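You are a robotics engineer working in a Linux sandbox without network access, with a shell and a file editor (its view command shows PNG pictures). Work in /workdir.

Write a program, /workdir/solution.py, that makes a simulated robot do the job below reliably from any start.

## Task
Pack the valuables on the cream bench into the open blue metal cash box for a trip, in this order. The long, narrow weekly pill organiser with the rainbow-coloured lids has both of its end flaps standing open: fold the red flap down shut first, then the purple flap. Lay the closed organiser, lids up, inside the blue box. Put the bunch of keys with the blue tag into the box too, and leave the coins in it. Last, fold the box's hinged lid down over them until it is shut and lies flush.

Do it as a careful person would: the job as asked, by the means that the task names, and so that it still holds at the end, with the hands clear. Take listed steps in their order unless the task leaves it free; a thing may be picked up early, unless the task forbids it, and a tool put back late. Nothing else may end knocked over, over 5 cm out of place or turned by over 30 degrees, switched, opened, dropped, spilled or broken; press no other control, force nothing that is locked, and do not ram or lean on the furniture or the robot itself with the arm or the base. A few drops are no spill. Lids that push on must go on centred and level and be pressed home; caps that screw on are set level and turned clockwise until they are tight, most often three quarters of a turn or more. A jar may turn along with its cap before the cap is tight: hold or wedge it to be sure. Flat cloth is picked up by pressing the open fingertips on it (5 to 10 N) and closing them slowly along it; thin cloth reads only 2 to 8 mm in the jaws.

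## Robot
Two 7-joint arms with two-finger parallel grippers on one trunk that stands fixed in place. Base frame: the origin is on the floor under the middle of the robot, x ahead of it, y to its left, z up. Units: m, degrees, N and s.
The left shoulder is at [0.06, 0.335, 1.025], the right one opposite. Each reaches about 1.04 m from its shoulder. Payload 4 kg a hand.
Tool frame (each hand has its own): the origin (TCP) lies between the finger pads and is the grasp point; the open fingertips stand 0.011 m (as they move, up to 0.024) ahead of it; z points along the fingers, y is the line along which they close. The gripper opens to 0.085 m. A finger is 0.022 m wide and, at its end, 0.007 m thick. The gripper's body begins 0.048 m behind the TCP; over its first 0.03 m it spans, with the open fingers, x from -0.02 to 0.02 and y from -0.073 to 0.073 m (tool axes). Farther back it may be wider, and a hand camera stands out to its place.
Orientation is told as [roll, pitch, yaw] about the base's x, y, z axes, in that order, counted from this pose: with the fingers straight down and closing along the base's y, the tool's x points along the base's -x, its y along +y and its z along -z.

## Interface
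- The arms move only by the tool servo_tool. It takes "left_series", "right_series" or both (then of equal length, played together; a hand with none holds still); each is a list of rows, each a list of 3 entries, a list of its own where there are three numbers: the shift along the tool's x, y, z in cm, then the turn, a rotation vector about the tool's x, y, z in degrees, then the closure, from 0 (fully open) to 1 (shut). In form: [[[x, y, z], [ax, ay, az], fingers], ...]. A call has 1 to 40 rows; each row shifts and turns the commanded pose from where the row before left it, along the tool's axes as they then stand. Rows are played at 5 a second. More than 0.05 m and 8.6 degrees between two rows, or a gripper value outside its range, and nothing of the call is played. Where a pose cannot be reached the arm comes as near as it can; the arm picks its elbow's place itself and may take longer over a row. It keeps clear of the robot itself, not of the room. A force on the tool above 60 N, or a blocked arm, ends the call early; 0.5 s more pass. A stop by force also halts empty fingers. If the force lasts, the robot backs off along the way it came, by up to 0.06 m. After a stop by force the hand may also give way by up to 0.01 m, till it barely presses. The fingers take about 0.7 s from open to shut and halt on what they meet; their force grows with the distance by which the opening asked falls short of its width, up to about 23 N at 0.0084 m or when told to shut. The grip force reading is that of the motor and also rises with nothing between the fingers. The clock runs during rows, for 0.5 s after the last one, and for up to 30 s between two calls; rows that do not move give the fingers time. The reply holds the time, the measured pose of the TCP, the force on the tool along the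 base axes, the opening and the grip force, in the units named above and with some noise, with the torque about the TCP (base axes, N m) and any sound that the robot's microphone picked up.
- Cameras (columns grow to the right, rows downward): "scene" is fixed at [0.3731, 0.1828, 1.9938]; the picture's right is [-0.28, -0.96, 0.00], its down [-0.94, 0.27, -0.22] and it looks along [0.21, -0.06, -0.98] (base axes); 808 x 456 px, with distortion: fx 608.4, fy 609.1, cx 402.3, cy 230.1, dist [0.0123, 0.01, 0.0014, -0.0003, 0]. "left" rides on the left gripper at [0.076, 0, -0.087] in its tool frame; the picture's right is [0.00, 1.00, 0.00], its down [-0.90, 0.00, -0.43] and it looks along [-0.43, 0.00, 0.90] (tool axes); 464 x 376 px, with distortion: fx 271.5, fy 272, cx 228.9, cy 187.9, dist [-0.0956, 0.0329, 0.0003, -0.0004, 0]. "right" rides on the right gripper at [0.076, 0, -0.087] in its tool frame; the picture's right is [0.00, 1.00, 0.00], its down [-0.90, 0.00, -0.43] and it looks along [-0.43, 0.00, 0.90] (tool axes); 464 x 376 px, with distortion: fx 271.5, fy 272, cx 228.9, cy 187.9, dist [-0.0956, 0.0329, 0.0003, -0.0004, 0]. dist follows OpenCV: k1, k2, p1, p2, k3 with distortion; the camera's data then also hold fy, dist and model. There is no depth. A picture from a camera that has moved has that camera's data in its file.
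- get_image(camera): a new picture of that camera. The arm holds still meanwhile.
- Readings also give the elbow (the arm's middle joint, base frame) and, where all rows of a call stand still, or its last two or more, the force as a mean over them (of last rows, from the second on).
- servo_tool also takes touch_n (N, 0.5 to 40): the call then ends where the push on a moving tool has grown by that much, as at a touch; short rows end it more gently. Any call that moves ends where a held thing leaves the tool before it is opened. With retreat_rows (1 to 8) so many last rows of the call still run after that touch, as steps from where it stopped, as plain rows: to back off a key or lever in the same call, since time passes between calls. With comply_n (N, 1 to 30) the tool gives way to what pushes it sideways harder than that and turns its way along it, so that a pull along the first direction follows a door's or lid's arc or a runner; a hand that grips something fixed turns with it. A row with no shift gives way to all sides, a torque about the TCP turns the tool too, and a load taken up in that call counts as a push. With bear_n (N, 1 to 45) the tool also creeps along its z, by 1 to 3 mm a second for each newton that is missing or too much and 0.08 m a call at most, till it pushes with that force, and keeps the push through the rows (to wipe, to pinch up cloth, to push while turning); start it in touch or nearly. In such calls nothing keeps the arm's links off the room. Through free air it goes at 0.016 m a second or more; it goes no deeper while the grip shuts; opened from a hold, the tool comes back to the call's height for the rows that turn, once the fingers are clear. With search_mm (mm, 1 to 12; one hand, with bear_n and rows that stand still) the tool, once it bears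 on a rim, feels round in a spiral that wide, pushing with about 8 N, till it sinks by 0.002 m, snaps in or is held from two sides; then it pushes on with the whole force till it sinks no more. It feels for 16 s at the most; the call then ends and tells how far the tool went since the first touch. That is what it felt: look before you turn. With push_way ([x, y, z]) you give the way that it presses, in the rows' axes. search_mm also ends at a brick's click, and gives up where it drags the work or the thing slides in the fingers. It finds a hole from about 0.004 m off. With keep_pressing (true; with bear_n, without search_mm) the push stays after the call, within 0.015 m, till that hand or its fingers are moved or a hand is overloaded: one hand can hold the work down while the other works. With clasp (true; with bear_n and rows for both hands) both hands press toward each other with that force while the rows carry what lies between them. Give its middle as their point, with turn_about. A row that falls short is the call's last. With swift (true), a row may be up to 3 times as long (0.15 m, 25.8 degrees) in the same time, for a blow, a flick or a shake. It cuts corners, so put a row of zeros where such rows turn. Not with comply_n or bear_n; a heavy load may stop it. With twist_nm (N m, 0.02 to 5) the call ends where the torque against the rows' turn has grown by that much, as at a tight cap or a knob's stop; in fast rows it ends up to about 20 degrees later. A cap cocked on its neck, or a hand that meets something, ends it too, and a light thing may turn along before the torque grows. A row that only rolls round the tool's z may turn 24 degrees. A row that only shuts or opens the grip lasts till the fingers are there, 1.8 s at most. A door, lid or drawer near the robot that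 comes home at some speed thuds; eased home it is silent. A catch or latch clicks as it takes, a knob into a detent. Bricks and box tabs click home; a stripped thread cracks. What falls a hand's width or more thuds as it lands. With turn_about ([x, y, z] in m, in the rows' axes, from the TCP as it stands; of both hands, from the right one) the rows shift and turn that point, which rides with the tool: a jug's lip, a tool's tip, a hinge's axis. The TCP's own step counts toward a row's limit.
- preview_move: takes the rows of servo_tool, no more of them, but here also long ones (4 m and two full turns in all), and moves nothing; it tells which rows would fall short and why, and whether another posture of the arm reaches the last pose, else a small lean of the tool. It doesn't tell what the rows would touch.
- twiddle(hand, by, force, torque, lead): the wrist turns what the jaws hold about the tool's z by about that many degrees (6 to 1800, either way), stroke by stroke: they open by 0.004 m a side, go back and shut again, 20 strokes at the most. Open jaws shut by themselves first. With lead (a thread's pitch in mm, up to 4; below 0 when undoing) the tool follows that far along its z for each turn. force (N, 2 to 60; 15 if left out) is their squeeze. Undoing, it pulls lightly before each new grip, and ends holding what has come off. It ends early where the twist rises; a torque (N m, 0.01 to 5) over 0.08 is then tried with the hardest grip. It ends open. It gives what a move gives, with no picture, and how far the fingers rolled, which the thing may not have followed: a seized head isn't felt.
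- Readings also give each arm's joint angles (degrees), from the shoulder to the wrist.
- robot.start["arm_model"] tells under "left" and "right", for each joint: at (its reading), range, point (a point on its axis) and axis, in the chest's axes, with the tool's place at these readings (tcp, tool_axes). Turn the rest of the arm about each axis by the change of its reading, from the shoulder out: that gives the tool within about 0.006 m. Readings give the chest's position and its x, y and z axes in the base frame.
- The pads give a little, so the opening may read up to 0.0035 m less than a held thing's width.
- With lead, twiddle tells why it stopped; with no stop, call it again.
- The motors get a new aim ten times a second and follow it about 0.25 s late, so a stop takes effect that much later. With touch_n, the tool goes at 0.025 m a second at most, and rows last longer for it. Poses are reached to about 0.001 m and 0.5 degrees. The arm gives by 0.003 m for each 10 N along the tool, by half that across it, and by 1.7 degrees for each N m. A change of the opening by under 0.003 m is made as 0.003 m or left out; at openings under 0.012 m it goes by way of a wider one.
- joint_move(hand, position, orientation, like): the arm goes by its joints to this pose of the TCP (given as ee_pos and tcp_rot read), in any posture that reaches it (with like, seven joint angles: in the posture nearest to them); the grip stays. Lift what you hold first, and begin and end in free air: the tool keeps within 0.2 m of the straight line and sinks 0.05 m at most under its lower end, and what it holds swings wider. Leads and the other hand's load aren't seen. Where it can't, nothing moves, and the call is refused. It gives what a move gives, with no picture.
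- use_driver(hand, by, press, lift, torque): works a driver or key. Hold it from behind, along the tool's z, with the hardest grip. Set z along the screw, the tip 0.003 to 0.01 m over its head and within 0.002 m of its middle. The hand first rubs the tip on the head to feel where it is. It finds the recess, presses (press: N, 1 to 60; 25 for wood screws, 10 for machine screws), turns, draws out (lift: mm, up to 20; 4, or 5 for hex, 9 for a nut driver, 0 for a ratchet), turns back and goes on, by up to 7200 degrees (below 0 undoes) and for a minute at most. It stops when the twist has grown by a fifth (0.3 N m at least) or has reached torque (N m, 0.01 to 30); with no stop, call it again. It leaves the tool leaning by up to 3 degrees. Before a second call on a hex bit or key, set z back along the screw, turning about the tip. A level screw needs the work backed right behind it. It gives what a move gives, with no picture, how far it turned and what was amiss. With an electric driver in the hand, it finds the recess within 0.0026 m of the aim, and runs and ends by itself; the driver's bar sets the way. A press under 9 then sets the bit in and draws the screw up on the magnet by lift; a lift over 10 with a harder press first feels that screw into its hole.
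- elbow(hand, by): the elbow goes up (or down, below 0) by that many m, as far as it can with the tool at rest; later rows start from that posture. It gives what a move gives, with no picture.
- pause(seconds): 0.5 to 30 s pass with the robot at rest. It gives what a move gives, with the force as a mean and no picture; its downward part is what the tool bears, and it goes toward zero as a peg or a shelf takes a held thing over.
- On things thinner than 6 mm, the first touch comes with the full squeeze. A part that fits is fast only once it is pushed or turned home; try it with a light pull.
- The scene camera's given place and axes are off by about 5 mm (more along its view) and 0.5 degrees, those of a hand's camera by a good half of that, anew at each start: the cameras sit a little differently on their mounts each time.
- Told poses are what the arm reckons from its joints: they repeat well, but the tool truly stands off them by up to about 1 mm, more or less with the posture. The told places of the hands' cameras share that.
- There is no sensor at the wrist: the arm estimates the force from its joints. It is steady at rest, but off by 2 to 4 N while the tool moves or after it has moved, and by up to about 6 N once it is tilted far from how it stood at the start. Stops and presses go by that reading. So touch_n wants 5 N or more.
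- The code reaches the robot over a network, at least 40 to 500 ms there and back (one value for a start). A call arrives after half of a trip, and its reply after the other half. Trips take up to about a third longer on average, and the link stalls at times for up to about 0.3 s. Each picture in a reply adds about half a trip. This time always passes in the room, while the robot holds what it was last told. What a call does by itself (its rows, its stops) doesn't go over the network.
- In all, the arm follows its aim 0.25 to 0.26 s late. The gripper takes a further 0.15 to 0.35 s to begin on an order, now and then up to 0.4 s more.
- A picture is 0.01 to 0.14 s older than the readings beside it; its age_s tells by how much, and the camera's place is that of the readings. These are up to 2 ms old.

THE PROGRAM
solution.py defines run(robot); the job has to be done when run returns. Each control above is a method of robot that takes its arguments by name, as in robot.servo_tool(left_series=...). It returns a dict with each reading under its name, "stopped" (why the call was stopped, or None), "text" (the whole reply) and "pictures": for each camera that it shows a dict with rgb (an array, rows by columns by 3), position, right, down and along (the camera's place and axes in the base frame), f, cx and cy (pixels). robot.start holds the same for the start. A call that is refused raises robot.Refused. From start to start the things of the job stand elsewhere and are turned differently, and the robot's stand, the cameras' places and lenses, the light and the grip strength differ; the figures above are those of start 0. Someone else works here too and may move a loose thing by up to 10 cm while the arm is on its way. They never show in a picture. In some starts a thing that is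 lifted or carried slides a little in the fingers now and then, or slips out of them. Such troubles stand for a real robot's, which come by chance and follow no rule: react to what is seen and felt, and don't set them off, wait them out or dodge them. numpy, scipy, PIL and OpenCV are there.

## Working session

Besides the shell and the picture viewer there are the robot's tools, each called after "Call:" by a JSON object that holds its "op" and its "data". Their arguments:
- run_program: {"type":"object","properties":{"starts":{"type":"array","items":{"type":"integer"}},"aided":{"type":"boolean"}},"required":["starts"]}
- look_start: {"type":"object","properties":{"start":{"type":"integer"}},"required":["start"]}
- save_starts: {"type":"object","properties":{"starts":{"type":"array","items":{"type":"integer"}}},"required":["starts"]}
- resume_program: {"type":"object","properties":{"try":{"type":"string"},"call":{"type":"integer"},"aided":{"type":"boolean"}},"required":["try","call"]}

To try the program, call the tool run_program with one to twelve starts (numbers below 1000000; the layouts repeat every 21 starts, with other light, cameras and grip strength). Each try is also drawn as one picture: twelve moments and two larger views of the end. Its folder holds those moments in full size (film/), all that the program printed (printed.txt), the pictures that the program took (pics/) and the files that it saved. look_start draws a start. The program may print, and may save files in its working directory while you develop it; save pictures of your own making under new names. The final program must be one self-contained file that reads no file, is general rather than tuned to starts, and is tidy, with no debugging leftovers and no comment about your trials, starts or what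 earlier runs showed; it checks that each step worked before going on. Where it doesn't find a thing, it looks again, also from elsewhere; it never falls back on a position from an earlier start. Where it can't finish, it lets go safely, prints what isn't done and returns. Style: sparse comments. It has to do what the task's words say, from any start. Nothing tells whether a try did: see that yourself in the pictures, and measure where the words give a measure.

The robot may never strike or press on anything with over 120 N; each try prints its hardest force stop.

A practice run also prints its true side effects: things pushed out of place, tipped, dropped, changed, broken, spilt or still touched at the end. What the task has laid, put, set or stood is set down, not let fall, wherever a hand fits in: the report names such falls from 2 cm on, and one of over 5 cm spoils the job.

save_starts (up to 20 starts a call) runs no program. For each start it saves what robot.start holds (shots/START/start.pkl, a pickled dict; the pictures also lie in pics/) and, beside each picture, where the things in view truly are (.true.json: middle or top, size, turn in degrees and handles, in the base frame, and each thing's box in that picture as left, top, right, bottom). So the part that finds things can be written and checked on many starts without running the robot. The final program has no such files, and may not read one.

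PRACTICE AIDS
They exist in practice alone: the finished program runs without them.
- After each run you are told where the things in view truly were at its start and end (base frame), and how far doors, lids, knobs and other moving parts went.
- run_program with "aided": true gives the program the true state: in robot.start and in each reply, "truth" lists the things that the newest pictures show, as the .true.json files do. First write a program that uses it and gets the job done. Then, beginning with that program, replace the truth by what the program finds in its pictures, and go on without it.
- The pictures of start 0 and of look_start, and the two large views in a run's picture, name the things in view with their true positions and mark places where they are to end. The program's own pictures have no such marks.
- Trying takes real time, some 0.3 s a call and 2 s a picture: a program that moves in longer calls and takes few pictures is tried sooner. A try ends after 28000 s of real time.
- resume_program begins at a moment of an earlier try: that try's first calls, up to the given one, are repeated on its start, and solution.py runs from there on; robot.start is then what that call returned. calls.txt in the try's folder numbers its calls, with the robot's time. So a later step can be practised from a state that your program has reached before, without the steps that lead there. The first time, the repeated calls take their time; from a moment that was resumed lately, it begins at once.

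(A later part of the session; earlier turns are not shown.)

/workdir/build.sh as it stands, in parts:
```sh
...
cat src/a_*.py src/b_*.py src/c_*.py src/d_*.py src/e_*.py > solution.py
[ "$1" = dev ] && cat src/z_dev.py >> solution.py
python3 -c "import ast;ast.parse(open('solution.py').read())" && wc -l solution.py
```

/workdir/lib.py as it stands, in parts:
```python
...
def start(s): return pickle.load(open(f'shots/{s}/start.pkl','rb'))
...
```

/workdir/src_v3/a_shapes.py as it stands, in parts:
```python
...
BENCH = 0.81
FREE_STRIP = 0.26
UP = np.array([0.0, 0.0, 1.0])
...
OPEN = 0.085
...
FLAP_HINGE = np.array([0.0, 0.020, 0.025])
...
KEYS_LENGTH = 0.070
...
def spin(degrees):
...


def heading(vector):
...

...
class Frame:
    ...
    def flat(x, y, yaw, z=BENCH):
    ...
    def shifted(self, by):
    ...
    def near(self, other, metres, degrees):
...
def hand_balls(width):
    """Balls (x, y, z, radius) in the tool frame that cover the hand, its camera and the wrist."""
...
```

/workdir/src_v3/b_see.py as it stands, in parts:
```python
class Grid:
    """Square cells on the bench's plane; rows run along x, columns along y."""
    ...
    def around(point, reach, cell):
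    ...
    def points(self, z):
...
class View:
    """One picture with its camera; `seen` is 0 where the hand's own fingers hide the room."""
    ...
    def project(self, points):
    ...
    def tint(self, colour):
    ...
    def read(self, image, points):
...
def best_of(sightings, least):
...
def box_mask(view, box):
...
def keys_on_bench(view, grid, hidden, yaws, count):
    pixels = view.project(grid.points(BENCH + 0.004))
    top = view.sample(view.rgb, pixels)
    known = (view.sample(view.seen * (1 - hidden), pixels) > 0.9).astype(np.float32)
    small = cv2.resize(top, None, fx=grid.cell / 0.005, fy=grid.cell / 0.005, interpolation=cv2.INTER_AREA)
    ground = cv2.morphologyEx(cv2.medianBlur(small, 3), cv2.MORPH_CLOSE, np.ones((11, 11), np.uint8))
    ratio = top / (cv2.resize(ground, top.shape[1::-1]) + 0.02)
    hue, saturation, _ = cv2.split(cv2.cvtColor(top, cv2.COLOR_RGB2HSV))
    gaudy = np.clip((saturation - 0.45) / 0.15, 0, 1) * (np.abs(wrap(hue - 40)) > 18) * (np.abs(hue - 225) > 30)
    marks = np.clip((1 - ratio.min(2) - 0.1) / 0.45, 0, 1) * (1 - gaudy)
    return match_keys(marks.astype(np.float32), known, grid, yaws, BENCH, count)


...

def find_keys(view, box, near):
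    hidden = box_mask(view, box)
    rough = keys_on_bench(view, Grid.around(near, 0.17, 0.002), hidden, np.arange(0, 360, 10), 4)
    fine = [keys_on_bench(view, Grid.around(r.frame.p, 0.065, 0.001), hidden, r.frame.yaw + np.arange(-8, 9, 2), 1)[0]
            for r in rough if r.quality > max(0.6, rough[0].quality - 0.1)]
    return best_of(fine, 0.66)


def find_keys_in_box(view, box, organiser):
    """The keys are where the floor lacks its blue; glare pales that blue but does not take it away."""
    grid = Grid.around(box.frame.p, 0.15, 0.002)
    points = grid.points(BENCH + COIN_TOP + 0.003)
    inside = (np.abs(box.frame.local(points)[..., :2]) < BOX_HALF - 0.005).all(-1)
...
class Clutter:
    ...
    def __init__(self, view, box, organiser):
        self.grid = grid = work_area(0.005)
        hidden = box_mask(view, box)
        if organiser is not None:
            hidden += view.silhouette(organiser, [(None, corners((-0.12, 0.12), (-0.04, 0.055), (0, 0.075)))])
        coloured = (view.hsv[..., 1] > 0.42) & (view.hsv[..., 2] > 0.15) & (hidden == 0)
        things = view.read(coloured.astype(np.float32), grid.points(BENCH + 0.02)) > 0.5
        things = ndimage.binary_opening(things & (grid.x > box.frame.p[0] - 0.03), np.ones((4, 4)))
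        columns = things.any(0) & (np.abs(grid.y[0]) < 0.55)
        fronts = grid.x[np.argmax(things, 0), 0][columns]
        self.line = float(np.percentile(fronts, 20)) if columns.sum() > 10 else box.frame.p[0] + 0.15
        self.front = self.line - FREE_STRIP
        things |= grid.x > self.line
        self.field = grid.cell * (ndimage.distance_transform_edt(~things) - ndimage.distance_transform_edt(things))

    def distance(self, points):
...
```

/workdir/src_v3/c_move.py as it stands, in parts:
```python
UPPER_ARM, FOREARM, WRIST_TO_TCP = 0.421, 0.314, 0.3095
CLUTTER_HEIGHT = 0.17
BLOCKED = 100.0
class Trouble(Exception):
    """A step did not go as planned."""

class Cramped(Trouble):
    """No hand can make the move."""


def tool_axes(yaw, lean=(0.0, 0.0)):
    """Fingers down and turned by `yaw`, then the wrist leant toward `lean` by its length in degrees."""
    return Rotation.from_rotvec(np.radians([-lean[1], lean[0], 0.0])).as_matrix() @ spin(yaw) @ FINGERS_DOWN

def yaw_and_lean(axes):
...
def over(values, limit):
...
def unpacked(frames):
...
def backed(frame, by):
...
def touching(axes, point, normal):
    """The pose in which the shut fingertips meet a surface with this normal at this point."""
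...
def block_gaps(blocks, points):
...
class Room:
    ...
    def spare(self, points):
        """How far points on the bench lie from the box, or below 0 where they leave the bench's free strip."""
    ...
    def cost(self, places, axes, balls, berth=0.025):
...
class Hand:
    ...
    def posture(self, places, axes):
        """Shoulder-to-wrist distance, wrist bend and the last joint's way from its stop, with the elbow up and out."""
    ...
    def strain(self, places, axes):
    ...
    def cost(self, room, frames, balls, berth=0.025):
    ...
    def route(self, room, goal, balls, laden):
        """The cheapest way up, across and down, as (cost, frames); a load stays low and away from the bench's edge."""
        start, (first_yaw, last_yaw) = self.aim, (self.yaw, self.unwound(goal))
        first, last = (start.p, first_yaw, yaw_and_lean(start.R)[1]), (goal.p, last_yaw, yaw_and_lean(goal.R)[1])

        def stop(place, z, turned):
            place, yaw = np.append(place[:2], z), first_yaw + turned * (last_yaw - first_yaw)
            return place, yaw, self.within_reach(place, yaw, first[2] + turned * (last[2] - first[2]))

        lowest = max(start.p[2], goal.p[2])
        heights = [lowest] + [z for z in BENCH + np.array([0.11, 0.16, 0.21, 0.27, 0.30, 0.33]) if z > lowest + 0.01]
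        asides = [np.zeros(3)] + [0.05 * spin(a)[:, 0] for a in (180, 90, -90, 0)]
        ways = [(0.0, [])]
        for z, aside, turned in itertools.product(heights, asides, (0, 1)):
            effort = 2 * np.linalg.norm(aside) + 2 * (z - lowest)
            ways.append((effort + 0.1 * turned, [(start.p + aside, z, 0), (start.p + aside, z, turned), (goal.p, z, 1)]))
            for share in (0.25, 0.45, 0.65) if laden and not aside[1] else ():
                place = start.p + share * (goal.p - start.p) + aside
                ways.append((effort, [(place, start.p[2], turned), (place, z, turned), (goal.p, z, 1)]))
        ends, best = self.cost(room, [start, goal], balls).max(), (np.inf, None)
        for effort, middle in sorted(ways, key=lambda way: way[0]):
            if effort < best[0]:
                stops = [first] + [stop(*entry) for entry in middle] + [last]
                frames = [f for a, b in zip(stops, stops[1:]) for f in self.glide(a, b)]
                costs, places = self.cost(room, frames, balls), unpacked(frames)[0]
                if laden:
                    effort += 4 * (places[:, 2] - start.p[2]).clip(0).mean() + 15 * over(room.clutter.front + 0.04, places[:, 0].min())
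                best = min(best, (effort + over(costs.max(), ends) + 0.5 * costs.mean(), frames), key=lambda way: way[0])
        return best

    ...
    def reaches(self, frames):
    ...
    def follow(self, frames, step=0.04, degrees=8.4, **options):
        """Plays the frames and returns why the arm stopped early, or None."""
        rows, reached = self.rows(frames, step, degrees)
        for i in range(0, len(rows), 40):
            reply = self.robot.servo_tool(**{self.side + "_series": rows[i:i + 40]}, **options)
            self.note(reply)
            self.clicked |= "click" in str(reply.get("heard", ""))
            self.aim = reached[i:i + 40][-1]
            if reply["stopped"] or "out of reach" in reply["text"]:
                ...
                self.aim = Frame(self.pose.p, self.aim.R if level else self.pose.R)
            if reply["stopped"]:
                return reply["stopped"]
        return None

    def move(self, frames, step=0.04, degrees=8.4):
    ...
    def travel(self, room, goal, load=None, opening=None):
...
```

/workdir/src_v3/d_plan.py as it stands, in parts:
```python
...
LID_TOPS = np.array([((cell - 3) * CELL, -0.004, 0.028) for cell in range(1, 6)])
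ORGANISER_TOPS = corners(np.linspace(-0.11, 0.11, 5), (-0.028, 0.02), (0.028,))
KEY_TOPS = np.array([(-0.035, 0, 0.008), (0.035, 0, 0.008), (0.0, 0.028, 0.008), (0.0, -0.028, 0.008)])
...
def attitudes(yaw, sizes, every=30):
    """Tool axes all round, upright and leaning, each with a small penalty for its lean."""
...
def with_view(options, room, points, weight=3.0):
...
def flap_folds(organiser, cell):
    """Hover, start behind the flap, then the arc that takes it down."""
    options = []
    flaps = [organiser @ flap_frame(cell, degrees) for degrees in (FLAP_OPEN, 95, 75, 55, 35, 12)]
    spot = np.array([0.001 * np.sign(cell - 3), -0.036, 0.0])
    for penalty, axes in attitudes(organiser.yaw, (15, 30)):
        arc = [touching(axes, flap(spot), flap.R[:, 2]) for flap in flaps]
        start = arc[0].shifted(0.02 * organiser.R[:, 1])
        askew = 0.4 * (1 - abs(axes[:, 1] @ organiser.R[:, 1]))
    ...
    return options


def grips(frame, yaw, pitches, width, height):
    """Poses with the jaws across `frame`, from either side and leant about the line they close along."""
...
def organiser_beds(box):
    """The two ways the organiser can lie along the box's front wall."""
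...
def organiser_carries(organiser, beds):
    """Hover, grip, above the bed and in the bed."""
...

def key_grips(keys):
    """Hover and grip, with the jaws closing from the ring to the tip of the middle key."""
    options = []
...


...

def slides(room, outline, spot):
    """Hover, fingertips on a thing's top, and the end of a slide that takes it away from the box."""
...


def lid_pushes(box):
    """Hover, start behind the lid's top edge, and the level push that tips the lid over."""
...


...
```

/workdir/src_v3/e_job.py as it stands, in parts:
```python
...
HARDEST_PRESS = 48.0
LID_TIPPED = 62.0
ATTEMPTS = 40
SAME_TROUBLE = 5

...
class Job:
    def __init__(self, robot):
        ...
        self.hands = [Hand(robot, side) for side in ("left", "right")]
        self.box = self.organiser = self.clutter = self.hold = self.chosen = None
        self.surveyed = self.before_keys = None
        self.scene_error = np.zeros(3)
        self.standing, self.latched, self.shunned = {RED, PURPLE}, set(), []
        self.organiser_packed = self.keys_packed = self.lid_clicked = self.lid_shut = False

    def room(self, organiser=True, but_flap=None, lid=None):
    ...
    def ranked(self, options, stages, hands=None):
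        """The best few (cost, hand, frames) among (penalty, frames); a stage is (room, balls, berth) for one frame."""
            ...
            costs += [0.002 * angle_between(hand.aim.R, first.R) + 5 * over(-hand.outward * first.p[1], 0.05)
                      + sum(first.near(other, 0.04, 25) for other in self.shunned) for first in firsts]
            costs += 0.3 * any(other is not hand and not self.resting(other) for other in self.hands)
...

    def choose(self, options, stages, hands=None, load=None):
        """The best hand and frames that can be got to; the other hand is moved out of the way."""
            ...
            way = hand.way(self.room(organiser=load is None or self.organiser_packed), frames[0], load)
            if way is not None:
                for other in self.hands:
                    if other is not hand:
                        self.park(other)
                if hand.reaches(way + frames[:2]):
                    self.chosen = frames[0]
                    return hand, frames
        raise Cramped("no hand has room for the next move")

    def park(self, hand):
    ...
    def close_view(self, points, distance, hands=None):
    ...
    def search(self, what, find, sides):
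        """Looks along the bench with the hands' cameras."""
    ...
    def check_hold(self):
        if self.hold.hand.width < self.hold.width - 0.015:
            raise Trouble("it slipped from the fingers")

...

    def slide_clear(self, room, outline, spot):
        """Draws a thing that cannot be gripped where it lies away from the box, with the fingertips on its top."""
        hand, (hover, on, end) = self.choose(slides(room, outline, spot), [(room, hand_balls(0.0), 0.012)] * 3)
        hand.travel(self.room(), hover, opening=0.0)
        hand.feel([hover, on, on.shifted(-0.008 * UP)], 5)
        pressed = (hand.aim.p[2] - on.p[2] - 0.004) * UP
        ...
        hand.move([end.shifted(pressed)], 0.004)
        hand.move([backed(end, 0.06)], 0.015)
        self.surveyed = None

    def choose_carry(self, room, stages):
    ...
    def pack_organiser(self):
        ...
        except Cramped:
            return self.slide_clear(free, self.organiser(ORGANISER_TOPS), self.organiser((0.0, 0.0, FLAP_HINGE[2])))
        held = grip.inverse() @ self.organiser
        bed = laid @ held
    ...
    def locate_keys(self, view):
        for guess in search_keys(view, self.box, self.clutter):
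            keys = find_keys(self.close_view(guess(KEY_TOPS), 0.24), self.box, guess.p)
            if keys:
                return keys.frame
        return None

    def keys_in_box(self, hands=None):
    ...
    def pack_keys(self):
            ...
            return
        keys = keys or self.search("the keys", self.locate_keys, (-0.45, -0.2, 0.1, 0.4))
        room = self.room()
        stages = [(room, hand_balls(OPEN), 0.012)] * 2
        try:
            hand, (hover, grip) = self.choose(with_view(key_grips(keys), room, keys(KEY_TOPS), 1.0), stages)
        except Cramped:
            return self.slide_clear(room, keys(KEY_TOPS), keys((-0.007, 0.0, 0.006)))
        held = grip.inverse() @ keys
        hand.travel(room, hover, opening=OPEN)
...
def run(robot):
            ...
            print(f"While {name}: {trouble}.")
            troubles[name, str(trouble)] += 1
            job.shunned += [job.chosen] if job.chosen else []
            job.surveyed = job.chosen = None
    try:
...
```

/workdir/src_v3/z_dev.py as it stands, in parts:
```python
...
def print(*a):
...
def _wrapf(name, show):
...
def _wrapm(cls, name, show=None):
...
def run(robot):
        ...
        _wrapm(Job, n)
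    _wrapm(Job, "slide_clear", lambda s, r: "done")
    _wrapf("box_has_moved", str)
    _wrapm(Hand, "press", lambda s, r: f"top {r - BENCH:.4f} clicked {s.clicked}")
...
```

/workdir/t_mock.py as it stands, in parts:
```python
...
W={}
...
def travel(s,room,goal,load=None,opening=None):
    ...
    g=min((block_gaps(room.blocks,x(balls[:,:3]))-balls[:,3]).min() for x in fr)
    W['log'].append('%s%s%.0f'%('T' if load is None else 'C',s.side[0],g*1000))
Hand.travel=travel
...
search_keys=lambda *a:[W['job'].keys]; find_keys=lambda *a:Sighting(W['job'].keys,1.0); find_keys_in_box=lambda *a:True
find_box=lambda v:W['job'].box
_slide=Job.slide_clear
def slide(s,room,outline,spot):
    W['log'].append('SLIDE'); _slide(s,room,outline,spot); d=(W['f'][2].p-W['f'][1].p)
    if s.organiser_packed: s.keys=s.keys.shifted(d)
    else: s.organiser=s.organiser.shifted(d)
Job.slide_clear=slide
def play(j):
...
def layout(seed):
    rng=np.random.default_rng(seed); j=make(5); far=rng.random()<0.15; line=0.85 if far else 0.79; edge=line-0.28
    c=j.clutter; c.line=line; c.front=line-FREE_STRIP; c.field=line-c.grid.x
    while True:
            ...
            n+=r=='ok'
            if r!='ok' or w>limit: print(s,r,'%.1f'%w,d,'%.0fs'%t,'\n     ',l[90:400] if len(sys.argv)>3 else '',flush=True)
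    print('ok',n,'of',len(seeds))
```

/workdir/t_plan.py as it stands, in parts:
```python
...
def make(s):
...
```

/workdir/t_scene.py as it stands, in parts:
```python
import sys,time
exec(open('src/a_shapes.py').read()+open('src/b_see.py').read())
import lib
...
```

```bash
cd /workdir && cat > t_tag2.py <<'E'
exec(open('t_plan.py').read())
from multiprocessing import Pool
cv2.setNumThreads(1)
def tag(view,frame):
    g=Grid.around(frame.p,0.028,0.001)
    return (view.read(view.tint('blue'),g.points(BENCH+0.004))>0.3).sum()
def one(s):
    j=make(s); v=View(lib.start(s)['pictures']['scene']); c=j.clutter; c.front=c.line-FREE_STRIP
    grid = Grid((c.front - 0.1, -0.8), (c.line + 0.1, 0.8), 0.0025)
    G=keys_on_bench(v, grid, box_mask(v, j.box), np.arange(0, 360, 15), 14)
    t=[(i,round(g.quality,2),int(tag(v,g.frame))) for i,g in enumerate(G) if np.linalg.norm(g.frame.p-j.keys.p)<0.03]
    f=[(g.frame.p[:2].round(2).tolist(),round(g.quality,2),int(tag(v,g.frame))) for g in G if np.linalg.norm(g.frame.p-j.keys.p)>=0.03 and g.quality>0.6]
    return s,round(c.line,3),t,len(f),[x for x in f if x[2]>20]
with Pool(2) as P:
    for r in P.imap(one,range(41)): print(*r)
E
time python3 t_tag2.py
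```

```text
0 0.855 [(0, 0.79, 177)] 6 [([0.92, -0.34], 0.67, 1095)]
1 0.79 [(0, 0.83, 84)] 6 []
2 0.79 [(1, 0.81, 102)] 8 [([0.61, 0.56], 0.61, 1634)]
3 0.855 [(0, 0.78, 0)] 4 [([0.9, 0.03], 0.65, 227)]
4 0.8 [(0, 0.87, 112)] 8 []
5 0.79 [(0, 0.82, 55)] 9 [([0.85, -0.1], 0.71, 98)]
6 0.79 [(0, 0.85, 50)] 8 [([0.65, 0.56], 0.62, 25)]
7 0.79 [(0, 0.87, 43)] 8 [([0.88, 0.53], 0.61, 272)]
8 0.78 [(1, 0.81, 76)] 10 [([0.87, 0.53], 0.65, 120)]
9 0.805 [(1, 0.83, 35)] 7 [([0.85, -0.02], 0.84, 909)]
10 0.79 [(0, 0.81, 156)] 9 [([0.71, 0.69], 0.62, 234), ([0.88, 0.48], 0.62, 297)]
11 0.79 [(0, 0.91, 38)] 10 [([0.81, -0.09], 0.63, 186)]
12 0.78 [(0, 0.84, 61)] 4 [([0.83, -0.26], 0.71, 450)]
13 0.8 [(0, 0.84, 98)] 4 [([0.83, 0.01], 0.73, 405)]
14 0.799 [(0, 0.8, 94)] 4 []
15 0.79 [(0, 0.85, 119)] 11 [([0.83, 0.18], 0.63, 209)]
16 0.8 [(0, 0.83, 148)] 6 []
17 0.79 [(0, 0.84, 118)] 7 [([0.71, 0.69], 0.62, 58)]
18 0.8 [(0, 0.78, 81)] 9 [([0.72, 0.68], 0.62, 30)]
19 0.785 [(0, 0.86, 128)] 10 []
20 0.795 [(0, 0.79, 97)] 11 [([0.72, 0.7], 0.64, 187), ([0.54, 0.29], 0.63, 256), ([0.88, 0.46], 0.63, 698)]
21 0.845 [(0, 0.8, 124)] 7 [([0.81, -0.51], 0.67, 1335)]
22 0.785 [(0, 0.8, 39)] 8 []
23 0.795 [(0, 0.8, 97)] 7 []
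24 0.84 [(0, 0.79, 16)] 6 []
25 0.78 [(0, 0.87, 0)] 7 [([0.55, 0.52], 0.61, 1496)]
26 0.79 [(0, 0.8, 28)] 11 []
27 0.81 [(0, 0.78, 0)] 9 [([0.9, 0.51], 0.62, 1200)]
28 0.787 [(0, 0.81, 96)] 7 [([0.71, 0.73], 0.63, 91)]
29 0.805 [(0, 0.88, 37)] 6 []
30 0.785 [(0, 0.82, 51)] 8 [([0.87, 0.46], 0.63, 31)]
31 0.805 [(0, 0.79, 123)] 7 [([0.73, 0.69], 0.63, 79)]
32 0.785 [(0, 0.85, 108)] 9 [([0.87, 0.45], 0.61, 1198)]
33 0.79 [(0, 0.84, 136)] 3 []
34 0.795 [(0, 0.84, 107)] 2 []
35 0.8 [(0, 0.81, 125)] 5 [([0.82, -0.08], 0.62, 492)]
36 0.787 [(0, 0.86, 126)] 7 []
37 0.795 [(0, 0.86, 143)] 4 [([0.83, 0.18], 0.67, 333)]
38 0.795 [(0, 0.8, 151)] 11 [([0.88, 0.47], 0.63, 500)]
39 0.79 [(0, 0.77, 42)] 7 []
40 0.79 [(0, 0.79, 100)] 4 [([0.82, -0.06], 0.68, 487)]
real	1m58.815s
user	3m44.321s
sys	0m4.882s
```

```bash
cd /workdir && python3 - <<'E'
import re
def sub(fn,a,b):
    s=open(fn).read(); assert s.count(a)==1,(fn,a,s.count(a)); open(fn,'w').write(s.replace(a,b))
sub('src/b_see.py','''def find_keys(view, box, near):
    hidden = box_mask(view, box)
    rough = keys_on_bench(view, Grid.around(near, 0.17, 0.002), hidden, np.arange(0, 360, 10), 4)
    fine = [keys_on_bench(view, Grid.around(r.frame.p, 0.065, 0.001), hidden, r.frame.yaw + np.arange(-8, 9, 2), 1)[0]
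            for r in rough if r.quality > max(0.6, rough[0].quality - 0.1)]
    return best_of(fine, 0.66)
''','''def find_keys(view, box, near):
    """The keys around a place, in a close view; they have to show their blue tag."""
    hidden = box_mask(view, box)
    blue = view.tint("blue") * (1 - hidden)
    guesses = keys_on_bench(view, Grid.around(near, 0.17, 0.002), hidden, np.arange(0, 360, 10), 6)
    for guess in sorted(guesses, key=lambda g: np.linalg.norm(g.frame.p - near) - g.quality):
        tag = view.read(blue, Grid.around(guess.frame.p, 0.028, 0.001).points(BENCH + 0.004)) > 0.3
        if guess.quality > 0.6 and tag.sum() > 20:
            grid, yaws = Grid.around(guess.frame.p, 0.065, 0.001), guess.frame.yaw + np.arange(-8, 9, 2)
            return best_of(keys_on_bench(view, grid, hidden, yaws, 1), 0.64)
    return None
''')
sub('src/b_see.py','pixels = view.project(grid.points(BENCH + 0.004))\n    top','pixels = view.project(grid.points(BENCH + 0.002))\n    top')
sub('src/d_plan.py','''    options = []
    for askew, (height, extra) in itertools.product((-12, 0, 12), ((0.075, 0.0), (0.055, 0.2))):
        options += [(0.15 * pitch + 0.04 * abs(askew) + extra, [backed(pose, height), pose])
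                    for pitch, pose in grips(keys, 90 + askew, (0, -5, 5, -10, 10, -20, 20, -30, 30), KEYS_LENGTH, -0.004)]
    return options
''','''    poses = grips(keys, 90, (0, -5, 5, -10, 10, -20, 20, -30, 30), KEYS_LENGTH, -0.004)
    return [(0.15 * pitch + extra, [backed(pose, height), pose])
            for pitch, pose in poses for height, extra in ((0.075, 0.0), (0.055, 0.2))]
''')
sub('src/c_move.py','CLUTTER_HEIGHT = 0.17','CLUTTER_HEIGHT = 0.22')
sub('src/b_see.py','things |= grid.x > self.line\n','things |= grid.x > self.line - 0.01\n')
E
cat > t_cost.py <<'E'
import os; os.environ['OMP_NUM_THREADS']='1'; os.environ['OPENBLAS_NUM_THREADS']='1'
exec(open('t_plan.py').read())
for s in range(21):
    j=make(s); j.clutter.front=j.clutter.line-FREE_STRIP; j.standing=set()
    free=j.room(organiser=False)
    st=[(free, hand_balls(0.07), 0.02)] * 2+[(free, hand_balls(0.056), 0.012)] * 2
    r=j.ranked(with_view(organiser_carries(j.organiser,organiser_beds(j.box.frame)),free,j.organiser(LID_TOPS),1.0),st)
    o='%s %.1f L%2.0f'%(r[0][1].side[0],r[0][0],np.linalg.norm(yaw_and_lean(r[0][2][1].R)[1])) if r else 'none'
    O=j.organiser
    j.organiser=organiser_beds(j.box.frame)[0]; room=j.room(); k=j.keys
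    r=j.ranked(with_view(key_grips(k), room, k(KEY_TOPS), 1.0),[(room, hand_balls(.085), 0.012)] * 2)
    print(s,'O',O.p[:2],round(O.yaw),o,'K',k.p[:2],round(k.yaw),'line',round(j.clutter.line,3),['%s %.1f L%.0f'%(h.side[0],c,np.linalg.norm(yaw_and_lean(f[1].R)[1])) for c,h,f in r[:3]])
E
rm v/clutter*.pkl; time python3 t_cost.py
```

```text
0 O [0.711 0.43 ] -44 l 3.0 L40 K [ 0.651 -0.506] -156 line 0.855 ['r 0.1 L0', 'r 0.3 L0', 'r 0.3 L0']
1 O [0.617 0.354] -167 l 1.4 L10 K [ 0.565 -0.437] -50 line 0.79 ['r 0.1 L0', 'r 0.3 L0', 'r 0.7 L0']
2 O [0.669 0.503] 147 l 1.1 L 0 K [ 0.669 -0.273] 155 line 0.79 ['r 0.2 L0', 'r 0.2 L0', 'r 0.4 L0']
3 O [0.723 0.433] -142 l 1.7 L20 K [ 0.714 -0.382] -84 line 0.855 ['r 0.1 L0', 'r 0.3 L0', 'r 0.8 L5']
4 O [0.622 0.523] -159 l 1.0 L 0 K [ 0.737 -0.461] -106 line 0.8 ['r 2.6 L5', 'r 2.7 L10', 'r 2.8 L5']
5 O [0.613 0.238] -53 l 1.2 L10 K [ 0.602 -0.298] -29 line 0.79 ['r 0.2 L0', 'r 0.2 L0', 'r 0.4 L0']
6 O [0.66  0.449] 80 l 1.1 L 0 K [ 0.693 -0.483] -150 line 0.79 ['r 0.3 L0', 'r 0.5 L0', 'r 0.5 L0']
7 O [0.631 0.476] 69 l 1.1 L10 K [ 0.697 -0.315] 63 line 0.79 ['r 0.4 L0', 'r 0.6 L0', 'r 1.1 L5']
8 O [0.73  0.227] -88 l 2.0 L10 K [ 0.709 -0.308] 16 line 0.78 ['r 1.3 L0', 'r 1.5 L0', 'r 1.5 L0']
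9 O [0.692 0.41 ] 76 l 1.3 L10 K [ 0.6   -0.484] -13 line 0.805 ['r 0.2 L0', 'r 0.2 L0', 'r 0.4 L0']
10 O [0.685 0.39 ] -90 l 1.1 L10 K [ 0.567 -0.229] -6 line 0.79 ['r 0.1 L0', 'r 0.2 L0', 'r 0.3 L0']
11 O [0.558 0.231] 96 l 1.3 L 0 K [ 0.605 -0.578] 89 line 0.79 ['r 0.0 L0', 'r 0.2 L0', 'r 0.8 L5']
12 O [0.675 0.159] -32 l 1.7 L20 K [ 0.656 -0.427] -152 line 0.78 ['r 0.1 L0', 'r 0.3 L0', 'r 0.3 L0']
13 O [0.615 0.235] -48 l 1.1 L10 K [ 0.656 -0.422] 41 line 0.8 ['r 0.1 L0', 'r 0.3 L0', 'r 0.3 L0']
14 O [0.673 0.16 ] -139 l 1.2 L10 K [ 0.672 -0.536] 107 line 0.799 ['r 0.4 L0', 'r 0.6 L0', 'r 0.8 L5']
15 O [0.585 0.354] 46 l 1.1 L10 K [ 0.574 -0.234] 56 line 0.79 ['r 0.0 L0', 'r 0.2 L0', 'r 0.3 L0']
16 O [0.616 0.368] 126 l 1.1 L 0 K [ 0.749 -0.327] -117 line 0.8 ['r 2.1 L5', 'r 2.2 L0', 'r 2.2 L0']
17 O [0.617 0.402] 10 l 1.0 L10 K [ 0.714 -0.248] -73 line 0.79 ['r 2.6 L0', 'r 2.8 L0', 'r 2.8 L5']
18 O [0.653 0.375] -41 l 1.1 L 0 K [ 0.612 -0.262] -70 line 0.8 ['r 1.3 L0', 'r 1.5 L0', 'r 1.8 L5']
19 O [0.605 0.304] 171 l 1.1 L10 K [ 0.727 -0.519] 34 line 0.785 ['r 2.3 L0', 'r 2.3 L0', 'r 2.4 L5']
20 O [0.622 0.207] 132 l 1.3 L10 K [ 0.656 -0.535] -9 line 0.795 ['r 0.2 L0', 'r 0.2 L0', 'r 0.4 L0']
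real	1m6.783s
user	1m5.576s
sys	0m1.953s
```

```bash
cd /workdir && cat > t_cost2.py <<'E'
import os; os.environ['OMP_NUM_THREADS']='1'; os.environ['OPENBLAS_NUM_THREADS']='1'
exec(open('t_plan.py').read())
for s,K in [(4,0),(8,0),(16,0),(17,0),(18,0),(19,0),(19,(0.752,-0.381,37)),(19,(0.71,-0.317,31)),(19,(0.741,-0.313,27))]:
    j=make(s); j.standing=set()
    j.organiser=organiser_beds(j.box.frame)[0]; room=j.room(); k=Frame.flat(*K) if K else j.keys
    b=hand_balls(.085)
    r=j.ranked(with_view(key_grips(k), room, k(KEY_TOPS), 1.0),[(room, b, 0.012)] * 2)
    print(s,k.p[:2],round(k.yaw),'line',j.clutter.line)
    for c,h,f in r[:2]:
        P,A=unpacked(f); cen=f[1](b[:,:3])
        i=np.argmin(j.clutter.distance(cen)-b[:,3])
        print('   %.1f L%.0f'%(c,np.linalg.norm(yaw_and_lean(f[1].R)[1])),'strain',h.strain(P,A).round(1),np.round(h.posture(P,A),2).tolist(),'room',room.cost(P,A,b,0.012).round(1),'gap %.0f'%(1000*min((block_gaps(room.blocks,x(b[:,:3]))-b[:,3]).min() for x in f)),'clutter %.0f at h %.0f xmax %.3f'%(1000*(j.clutter.distance(cen)-b[:,3])[i],1000*(cen[i,2]-BENCH),(cen[:,0]+b[:,3]).max()))
E
python3 t_cost2.py
```

```text
4 [ 0.737 -0.461] -106 line 0.8000000000000003
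   2.6 L5 strain [0.5 0.5] [[0.68, 0.67], [76.8, 68.64], [342.65, 341.14]] room [0.2 0.3] gap 277 clutter 10 at h 106 xmax 0.786
   2.7 L10 strain [0.4 0.4] [[0.64, 0.64], [66.1, 59.08], [338.14, 336.76]] room [0.  0.1] gap 263 clutter 20 at h 110 xmax 0.777
8 [ 0.709 -0.308] 16 line 0.7800000000000002
   1.3 L0 strain [0. 0.] [[0.67, 0.66], [80.93, 71.56], [91.94, 89.98]] room [0.6 0.6] gap 103 clutter -6 at h 55 xmax 0.783
   1.5 L0 strain [0. 0.] [[0.67, 0.66], [80.93, 71.56], [271.94, 269.98]] room [0.6 0.6] gap 66 clutter -6 at h 55 xmax 0.783
16 [ 0.749 -0.327] -117 line 0.8000000000000003
   2.1 L5 strain [0. 0.] [[0.68, 0.67], [78.65, 70.35], [319.52, 317.91]] room [0.4 0.5] gap 195 clutter 0 at h 106 xmax 0.796
   2.2 L0 strain [0.3 0. ] [[0.71, 0.7], [89.93, 79.5], [325.24, 323.0]] room [0.7 0.7] gap 198 clutter -10 at h 322 xmax 0.805
17 [ 0.714 -0.248] -73 line 0.7900000000000003
   2.6 L0 strain [0. 0.] [[0.68, 0.67], [82.85, 73.35], [178.75, 176.79]] room [1.3 1.3] gap 62 clutter -39 at h 110 xmax 0.817
   2.8 L0 strain [0. 0.] [[0.68, 0.67], [80.13, 73.35], [178.17, 176.79]] room [1.3 1.3] gap 62 clutter -39 at h 110 xmax 0.817
18 [ 0.612 -0.262] -70 line 0.8000000000000003
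   1.3 L0 strain [0. 0.] [[0.59, 0.57], [68.24, 58.84], [173.42, 170.58]] room [0.7 0.4] gap 6 clutter 81 at h 110 xmax 0.714
   1.5 L0 strain [0. 0.] [[0.58, 0.57], [65.62, 58.84], [172.69, 170.58]] room [0.7 0.4] gap 6 clutter 81 at h 110 xmax 0.714
19 [ 0.727 -0.519] 34 line 0.7850000000000004
   2.3 L0 strain [0.4 0. ] [[0.72, 0.7], [90.86, 80.23], [312.81, 310.49]] room [0.7 0.7] gap 139 clutter -11 at h 55 xmax 0.793
   2.3 L0 strain [0.3 0. ] [[0.71, 0.7], [87.66, 80.23], [312.04, 310.49]] room [0.7 0.7] gap 137 clutter -11 at h 55 xmax 0.793
19 [ 0.752 -0.381] 37 line 0.7850000000000004
   3.7 L5 strain [0. 0.] [[0.7, 0.68], [82.76, 74.04], [118.64, 116.82]] room [1.3 1.5] gap 25 clutter -50 at h 165 xmax 0.827
   3.8 L0 strain [0.4 0. ] [[0.72, 0.7], [91.39, 80.64], [124.45, 122.08]] room [1.5 1.7] gap 40 clutter -60 at h 159 xmax 0.835
19 [ 0.71  -0.317] 31 line 0.7850000000000004
19 [ 0.741 -0.313] 27 line 0.7850000000000004
```

```bash
cd /workdir && python3 - <<'E'
def sub(fn,a,b):
    s=open(fn).read(); assert s.count(a)==1,(fn,a,s.count(a)); open(fn,'w').write(s.replace(a,b))
sub('src/c_move.py','''            effort = 2 * np.linalg.norm(aside) + 2 * (z - lowest)
            ways.append((effort + 0.1 * turned, [(start.p + aside, z, 0), (start.p + aside, z, turned), (goal.p, z, 1)]))
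            for share in (0.25, 0.45, 0.65) if laden and not aside[1] else ():
                place = start.p + share * (goal.p - start.p) + aside
                ways.append((effort, [(place, start.p[2], turned), (place, z, turned), (goal.p, z, 1)]))
''','''            effort = 2 * np.linalg.norm(aside) + 2 * (z - lowest) + 0.1 * turned
            ways.append((effort, [(start.p + aside, z, 0), (start.p + aside, z, turned), (goal.p, z, 1)]))
        back = (start.p - goal.p) * [1, 1, 0]
        gates = itertools.product((0.13, 0.18, 0.24, 0.30), range(-60, 61, 15)) if laden else ()
        for (distance, bearing), z, turned in itertools.product(gates, heights[:3], (0, 0.5, 1)):
            place = goal.p + distance * spin(heading(back) + bearing)[:, 0]
            effort = 2 * (distance + np.linalg.norm((place - start.p)[:2]) - np.linalg.norm(back) + z - lowest)
            ways.append((effort, [(place, start.p[2], turned), (place, z, turned), (goal.p, z, 1)]))
''')
sub('src/c_move.py','''                    effort += 4 * (places[:, 2] - start.p[2]).clip(0).mean() + 15 * over(room.clutter.front + 0.04, places[:, 0].min())
''','''                    effort += 8 * over(places[:, 2], start.p[2]).mean()
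                    effort += 15 * over(room.clutter.front + 0.04, places[:, 0].min())
''')
sub('src/c_move.py','''class Cramped(Trouble):
    """No hand can make the move."""
''','''class Cramped(Trouble):
    """No hand can make the move."""


class Slipped(Trouble):
    """What was held has left the fingers."""
''')
sub('src/c_move.py','''            if reply["stopped"]:
                return reply["stopped"]
''','''            if "left the tool" in (reply["stopped"] or ""):
                raise Slipped("it slipped from the fingers")
            if reply["stopped"]:
                return reply["stopped"]
''')
sub('src/d_plan.py',open('src/d_plan.py').read().split('def slides(room')[1].split('def lid_pushes')[0].join(['def slides(room','']),
'''def slide_ways(room, outline):
    """Shifts that end on the free strip and bring a thing no nearer to the box."""
    ways = [length * spin(a)[:, 0] for length in (0.06, 0.11) for a in range(0, 360, 20)]
    gap = min(block_gaps(room.blocks, outline).min(), 0.03)
    return [way for way in ways if room.spare(outline + way) > 0
            and all(block_gaps(room.blocks, outline + share * way).min() >= gap for share in np.linspace(0.2, 1, 5))]


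def slides(spot, ways):
    """Hover, fingertips on a thing's top, and the end of the slide, for each (penalty, shift)."""
    poses = [(penalty, touching(axes, spot, UP)) for penalty, axes in attitudes(0, (15, 30, 45))]
    return [(cost + 2 * penalty, [backed(pose, 0.06), pose, pose.shifted(way)])
            for cost, way in ways for penalty, pose in poses]


''')
sub('src/e_job.py','''            raise Trouble("it slipped from the fingers")''','''            raise Slipped("it slipped from the fingers")''')
sub('src/e_job.py','+ sum(first.near(other, 0.04, 25)','+ 2 * sum(first.near(other, 0.04, 25)')
sub('src/e_job.py','''    def choose(self, options''','''    def least_cost(self, options, stages):
        return min((cost for cost, _, _ in self.ranked(options, stages)), default=BLOCKED / 4)

    def choose(self, options''')
sub('src/e_job.py','''    def slide_clear(self, room, outline, spot):
        """Draws a thing that cannot be gripped where it lies away from the box, with the fingertips on its top."""
        hand, (hover, on, end) = self.choose(slides(room, outline, spot), [(room, hand_balls(0.0), 0.012)] * 3)
        hand.travel(self.room(), hover, opening=0.0)
''','''    def plan_slides(self, room, outline, spot, grip_cost):
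        """Options and stages for sliding a thing, rated by `grip_cost(shift)` where it would end."""
        ways = [(grip_cost(way) + 3 * np.linalg.norm(way) + 20 * over(0.08, room.spare(outline + way)), way)
                for way in slide_ways(room, outline)]
        return slides(spot, sorted(ways, key=lambda way: way[0])[:8]), [(room, hand_balls(0.0), 0.012)] * 3

    def slide(self, options, stages):
        """Draws a thing that is awkward to grip to a better place, with the fingertips on its top."""
        hand, (hover, on, end) = self.choose(options, stages)
        hand.travel(self.room(), hover, opening=0.0)
''')
sub('src/e_job.py','''        hand.move([backed(end, 0.06)], 0.015)
        self.surveyed = None
''','''        hand.move([backed(end, 0.06)], 0.015)
        self.surveyed, self.slides_made = None, self.slides_made + 1
''')
sub('src/e_job.py','''            return self.slide_clear(free, self.organiser(ORGANISER_TOPS), self.organiser((0.0, 0.0, FLAP_HINGE[2])))
''','''            beds, top = organiser_beds(self.box.frame), self.organiser((0.0, 0.0, FLAP_HINGE[2]))
            return self.slide(*self.plan_slides(free, self.organiser(ORGANISER_TOPS), top, lambda way: self.least_cost(
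                organiser_carries(self.organiser.shifted(way), beds), taking + leaving)))
''')
sub('src/e_job.py','''        for guess in search_keys(view, self.box, self.clutter):
            keys = find_keys(self.close_view(guess(KEY_TOPS), 0.24), self.box, guess.p)
            if keys:
                return keys.frame
        return None
''','''        for guess in search_keys(view, self.box, self.clutter) + ([self.keys] if self.keys else []):
            keys = find_keys(self.close_view(guess(KEY_TOPS), 0.24), self.box, guess.p)
            if keys:
                return keys.frame
        self.keys = None
        return None
''')
sub('src/e_job.py','''        keys = keys or self.search("the keys", self.locate_keys, (-0.45, -0.2, 0.1, 0.4))
        room = self.room()
        stages = [(room, hand_balls(OPEN), 0.012)] * 2
        try:
            hand, (hover, grip) = self.choose(with_view(key_grips(keys), room, keys(KEY_TOPS), 1.0), stages)
        except Cramped:
            return self.slide_clear(room, keys(KEY_TOPS), keys((-0.007, 0.0, 0.006)))
        held''','''        self.keys = keys = keys or self.search("the keys", self.locate_keys, (-0.45, -0.2, 0.1, 0.4))
        room = self.room()
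        stages = [(room, hand_balls(OPEN), 0.012)] * 2
        cost = self.least_cost(key_grips(room, keys), stages)
        if cost > AWKWARD + self.slides_made:
            slide = self.plan_slides(room, keys(KEY_TOPS), keys((-0.007, 0.0, 0.006)),
                                     lambda way: self.least_cost(key_grips(room, keys.shifted(way)), stages))
            if self.least_cost(*slide) < cost:
                return self.slide(*slide)
        hand, (hover, grip) = self.choose(key_grips(room, keys), stages)
        held''')
sub('src/d_plan.py','''def key_grips(keys):''','''def key_grips(room, keys):''')
sub('src/d_plan.py','''    return [(0.15 * pitch + extra, [backed(pose, height), pose])
            for pitch, pose in poses for height, extra in ((0.075, 0.0), (0.055, 0.2))]
''','''    options = [(0.15 * pitch + extra, [backed(pose, height), pose])
               for pitch, pose in poses for height, extra in ((0.075, 0.0), (0.055, 0.2))]
    return with_view(options, room, keys(KEY_TOPS), 1.0)
''')
sub('src/e_job.py','LID_TIPPED = 62.0\n','LID_TIPPED = 62.0\nAWKWARD = 2.0\n')
sub('src/e_job.py','self.box = self.organiser = self.clutter = self.hold = self.chosen = None','self.box = self.organiser = self.keys = self.clutter = self.hold = self.chosen = None')
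sub('src/e_job.py','''        self.scene_error = np.zeros(3)
''','''        self.scene_error, self.slides_made = np.zeros(3), 0
''')
sub('src/e_job.py','''            troubles[name, str(trouble)] += 1
            job.shunned += [job.chosen] if job.chosen else []
''','''            if not isinstance(trouble, Slipped):
                troubles[name, str(trouble)] += 1
                job.shunned += [job.chosen] if job.chosen else []
''')
sub('src/e_job.py','''            if way is not None:
                for other in self.hands:
                    if other is not hand:
                        self.park(other)
                if hand.reaches(way + frames[:2]):
                    self.chosen = frames[0]
                    return hand, frames
''','''            if way is not None:
                for other in self.hands:
                    if other is not hand:
                        self.park(other)
                if hand.reaches(way + frames[:2]):
                    self.chosen = frames[0]
                    return hand, frames
''')
sub('src/z_dev.py','_wrapm(Job, "slide_clear"','_wrapm(Job, "slide"')
sub('src/z_dev.py','''    _wrapf("box_has_moved"''','''    _wrapm(Job, "plan_slides", lambda s, r: f"{s.least_cost(*r):.1f}")
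    _wrapf("box_has_moved"''')
sub('t_mock.py','''_slide=Job.slide_clear
def slide(s,room,outline,spot):
    W['log'].append('SLIDE'); _slide(s,room,outline,spot); d=(W['f'][2].p-W['f'][1].p)
''','''_slide=Job.slide
def slide(s,options,stages):
    _slide(s,options,stages); d=(W['f'][2].p-W['f'][1].p); W['log'].append('SLIDE(%.2f %.2f)'%tuple(d[:2]))
''')
sub('t_mock.py','Job.slide_clear=slide','Job.slide=slide')
sub('t_mock.py',"""    W['log'].append('%s%s%.0f'%('T' if load is None else 'C',s.side[0],g*1000))""","""    P=unpacked(fr)[0]
    W['log'].append('T%s%.0f'%(s.side[0],g*1000) if load is None else 'C%s%.0f(h%.0f x%.2f n%d)'%(s.side[0],g*1000,100*(P[:,2].max()-BENCH),P[:,0].min(),len(fr)))""")
sub('t_mock.py',"l[90:400]","l[125:500]")
sub('t_mock.py',"c.field=line-c.grid.x","c.field=line-0.01-c.grid.x")
E
./build.sh dev && time python3 t_mock.py "range(21)" -1 v
```

```text
1594 solution.py
0 ok 1.4 B 0.66 -0.26  -91 O 0.71 0.43  -44 K 0.65 -0.51 -156 8s 
      n29) [0.0 g93 L30] Tl38 AT(0.65 -0.26 -91) | Tl93 [0.0 g91 L15] Tr91 [0.0 g82 L0] Tr88 [0.1 g10 L12] Cr22(h11 x0.65 n42) [0.0 g45 L15] Tr37 | [0.9 g9 L30] Tr32 [0.0 g15 L0] Tr50 Tr65
1 ok 0.8 B 0.61 -0.14   99 O 0.62 0.35 -167 K 0.56 -0.44  -50 9s 
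       [0.0 g87 L30] Tl39 AT(0.63 -0.14 -81) | Tl84 [0.0 g72 L15] Tr70 [0.0 g89 L0] Tr72 [0.1 g11 L6] Cr20(h9 x0.56 n19) [0.0 g44 L15] Tr28 | [0.0 g27 L0] Tr34 [0.0 g15 L0] Tr50 Tr65
2 ok 0.8 B 0.64 0.02    8 O 0.67 0.50  147 K 0.67 -0.27  155 8s 
      g45 L15] Tl38 AT(0.64 0.00 -172) | Tl45 [0.0 g154 L15] Tr154 [0.0 g164 L0] Tr154 [0.0 g19 L12] Cr22(h9 x0.64 n18) [0.0 g40 L15] Tr36 | Tr40 [0.0 g27 L0] Tl45 [0.0 g15 L0] Tl50 Tl65
3 ok 1.0 B 0.72 -0.05  -89 O 0.72 0.43 -142 K 0.71 -0.38  -84 8s 
      38) [0.0 g118 L15] Tl39 AT(0.70 -0.05 91) | Tl118 [0.0 g175 L15] Tr175 [0.0 g131 L0] Tr150 [0.0 g14 L24] Cr25(h10 x0.66 n19) [0.0 g75 L15] Tr31 | [1.0 g12 L45] Tr35 [0.0 g16 L12] Tr51 Tr65
4 ok 0.8 B 0.63 0.01  103 O 0.62 0.52 -159 K 0.74 -0.46 -106 11s 
      0 g56 L15] Tl38 AT(0.64 0.01 103) | Tl26 [0.0 g278 L15] Tr235 [0.0 g181 L30] Tr181 SLIDE(-0.10 -0.04) | Tr190 [0.0 g330 L15] Tr289 [0.0 g300 L0] Tr301 [0.1 g11 L6] Cr20(h9 x0.59 n24) [0.0 g45 L15] Tr28 | [0.0 g27 L0] Tr41 [0.0 g15 L12] Tr49 Tr64
5 ok 1.0 B 0.62 -0.11  -91 O 0.61 0.24  -53 K 0.60 -0.30  -29 9s 
      37) [0.0 g118 L15] Tl39 AT(0.60 -0.11 89) | Tl118 [0.0 g80 L15] Tr80 [0.0 g16 L0] Tr39 [0.0 g19 L12] Cr21(h9 x0.59 n31) [0.0 g45 L15] Tr37 | [1.0 g12 L30] Tr26 [0.0 g15 L0] Tr50 Tr65
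6 ok 0.8 B 0.63 0.03  -63 O 0.66 0.45   80 K 0.69 -0.48 -150 8s 
      g115 L15] Tl38 AT(0.61 0.02 117) | Tl115 [0.0 g289 L15] Tr289 [0.0 g272 L0] Tr279 [0.1 g11 L24] Cr25(h10 x0.67 n25) [0.0 g72 L15] Tr29 | Tr72 [0.5 g10 L30] Tl52 [0.0 g15 L0] Tl50 Tl65
7 ok 0.6 B 0.66 0.03   82 O 0.63 0.48   69 K 0.70 -0.32   63 7s 
      g44 L15] Tl39 AT(0.67 0.02 82) | Tl44 [0.0 g152 L15] Tr152 [0.0 g135 L0] Tr151 [0.1 g11 L6] Cr20(h9 x0.61 n33) [0.2 g36 L15] Tr28 | [0.0 g30 L0] Tr31 [0.0 g16 L12] Tr50 Tr65
8 ok 1.5 B 0.63 -0.04  104 O 0.73 0.23  -88 K 0.71 -0.31   16 10s 
      ) [0.0 g59 L15] Tl38 AT(0.64 -0.04 104) | Tl51 [0.0 g104 L15] Tr80 [0.6 g103 L0] Tr104 [0.1 g11 L6] Cr21(h9 x0.58 n21) [0.0 g45 L15] Tr28 | [0.0 g27 L0] Tr34 [0.0 g15 L12] Tr49 Tr64
9 ok 0.6 B 0.63 -0.07  -58 O 0.69 0.41   76 K 0.60 -0.48  -13 10s 
      8) [0.0 g62 L15] Tl39 AT(0.61 -0.09 122) | Tl62 [0.0 g233 L15] Tr233 [0.0 g163 L0] Tr198 [0.3 g13 L24] Cr26(h10 x0.60 n23) [0.0 g73 L15] Tr30 | Tr73 [0.0 g12 L30] Tl32 [0.0 g15 L0] Tl50 Tl65
10 ok 1.0 B 0.67 -0.05  -89 O 0.69 0.39  -90 K 0.57 -0.23   -6 10s 
      n42) [0.0 g109 L15] Tl39 AT(0.65 -0.05 91) | Tl109 [0.0 g101 L15] Tr101 [0.0 g34 L0] Tr55 [0.0 g19 L12] Cr21(h9 x0.57 n28) [0.0 g47 L15] Tr37 | [1.0 g12 L45] Tr26 [0.0 g15 L0] Tr50 Tr65
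11 ok 0.8 B 0.62 -0.07  -46 O 0.56 0.23   96 K 0.60 -0.58   89 11s 
       [0.0 g49 L15] Tl38 AT(0.61 -0.08 134) | Tl39 [0.0 g371 L15] Tr366 [0.0 g289 L0] Tr299 [0.3 g14 L24] Cr23(h10 x0.60 n24) [0.0 g76 L15] Tr31 | Tr76 [0.0 g23 L30] Tl33 [0.0 g15 L0] Tl50 Tl65
12 ok 1.0 B 0.65 -0.11  -95 O 0.68 0.16  -32 K 0.66 -0.43 -152 8s 
      20) [0.0 g118 L15] Tl39 AT(0.64 -0.11 -95) | Tl118 [0.0 g163 L15] Tr163 [0.0 g139 L0] Tr138 [0.1 g11 L6] Cr20(h9 x0.60 n45) [0.0 g42 L15] Tr28 | [1.0 g12 L45] Tr22 [0.0 g15 L0] Tr50 Tr65
13 ok 1.0 B 0.63 -0.06  -98 O 0.61 0.23  -48 K 0.66 -0.42   41 7s 
      35) [0.0 g110 L15] Tl39 AT(0.61 -0.06 82) | Tl110 [0.0 g191 L15] Tr191 [0.0 g164 L0] Tr160 [0.1 g11 L6] Cr20(h9 x0.60 n43) [0.0 g40 L15] Tr28 | [1.0 g12 L30] Tr22 [0.0 g15 L0] Tr50 Tr65
14 ok 1.1 B 0.61 -0.12  -84 O 0.67 0.16 -139 K 0.67 -0.54  107 10s 
      48) [0.0 g118 L15] Tl39 AT(0.59 -0.12 96) | Tl118 [0.0 g250 L15] Tr243 [0.2 g221 L0] Tr234 [0.0 g19 L12] Cr21(h9 x0.65 n30) [0.0 g41 L15] Tr27 | [1.0 g12 L30] Tr21 [0.0 g15 L0] Tr50 Tr65
15 ok 0.6 B 0.63 -0.02  -15 O 0.58 0.35   46 K 0.57 -0.23   56 8s 
       g60 L15] Tl39 AT(0.63 -0.04 165) | Tl60 [0.0 g101 L15] Tr101 [0.0 g62 L0] Tr87 [0.1 g11 L6] Cr20(h9 x0.57 n22) [0.0 g57 L15] Tr28 | Tr57 [0.0 g27 L0] Tl45 [0.0 g15 L0] Tl50 Tl65
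16 ok 0.8 B 0.63 0.02    0 O 0.62 0.37  126 K 0.75 -0.33 -117 12s 
      118 L15] Tl38 AT(0.63 0.00 180) | Tl53 [0.0 g230 L15] Tr230 [0.1 g109 L30] Tr150 SLIDE(-0.10 0.04) | Tr122 [0.0 g246 L15] Tr246 [0.0 g159 L0] Tr176 [0.0 g19 L12] Cr21(h9 x0.63 n22) [0.0 g46 L15] Tr37 | Tr46 [0.0 g27 L0] Tl45 [0.0 g15 L0] Tl50 Tl65
17 ok 0.6 B 0.65 0.03   77 O 0.62 0.40   10 K 0.71 -0.25  -73 13s 
      g42 L15] Tl39 AT(0.67 0.02 -103) | Tl42 [0.0 g97 L15] Tr97 [0.0 g101 L15] Tr96 SLIDE(-0.06 -0.02) | Tr151 [0.0 g127 L15] Tr127 [0.0 g94 L0] Tr109 [0.1 g11 L6] Cr21(h9 x0.60 n16) [0.0 g42 L15] Tr28 | [0.0 g30 L0] Tr32 [0.0 g15 L12] Tr50 Tr64
18 ok 0.8 B 0.63 -0.02  118 O 0.65 0.38  -41 K 0.61 -0.26  -70 9s 
       [0.0 g42 L15] Tl38 AT(0.65 -0.01 -62) | Tl42 [0.0 g49 L15] Tr49 [0.7 g6 L0] Tr6 [0.1 g11 L6] Cr12(h11 x0.61 n16) [0.0 g43 L15] Tr28 | [0.0 g27 L0] Tr43 [0.0 g15 L12] Tr49 Tr64
19 ok 0.6 B 0.62 -0.12 -112 O 0.60 0.30  171 K 0.73 -0.52   34 11s 
      8) [0.0 g114 L15] Tl39 AT(0.61 -0.11 -112) | Tl114 [0.0 g156 L15] Tr155 [0.1 g155 L15] Tr154 SLIDE(-0.06 -0.02) | Tr186 [0.0 g160 L15] Tr160 [0.0 g205 L0] Tr160 [0.1 g10 L6] Cr21(h9 x0.56 n40) [0.0 g44 L15] Tr28 | [0.5 g11 L15] Tr24 [0.0 g15 L0] Tr50 Tr65
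20 ok 0.6 B 0.64 -0.06    6 O 0.62 0.21  132 K 0.66 -0.54   -9 10s 
      ) [0.0 g45 L15] Tl39 AT(0.64 -0.08 -174) | Tl45 [0.0 g333 L15] Tr323 [0.0 g290 L0] Tr312 [0.0 g13 L24] Cr24(h10 x0.66 n24) [0.0 g75 L15] Tr31 | Tr75 [0.0 g30 L0] Tl55 Tl113 [0.0 g15 L0] Tr63 Tr65
ok 21 of 21
real	1m41.409s
user	3m12.696s
sys	0m2.505s
```

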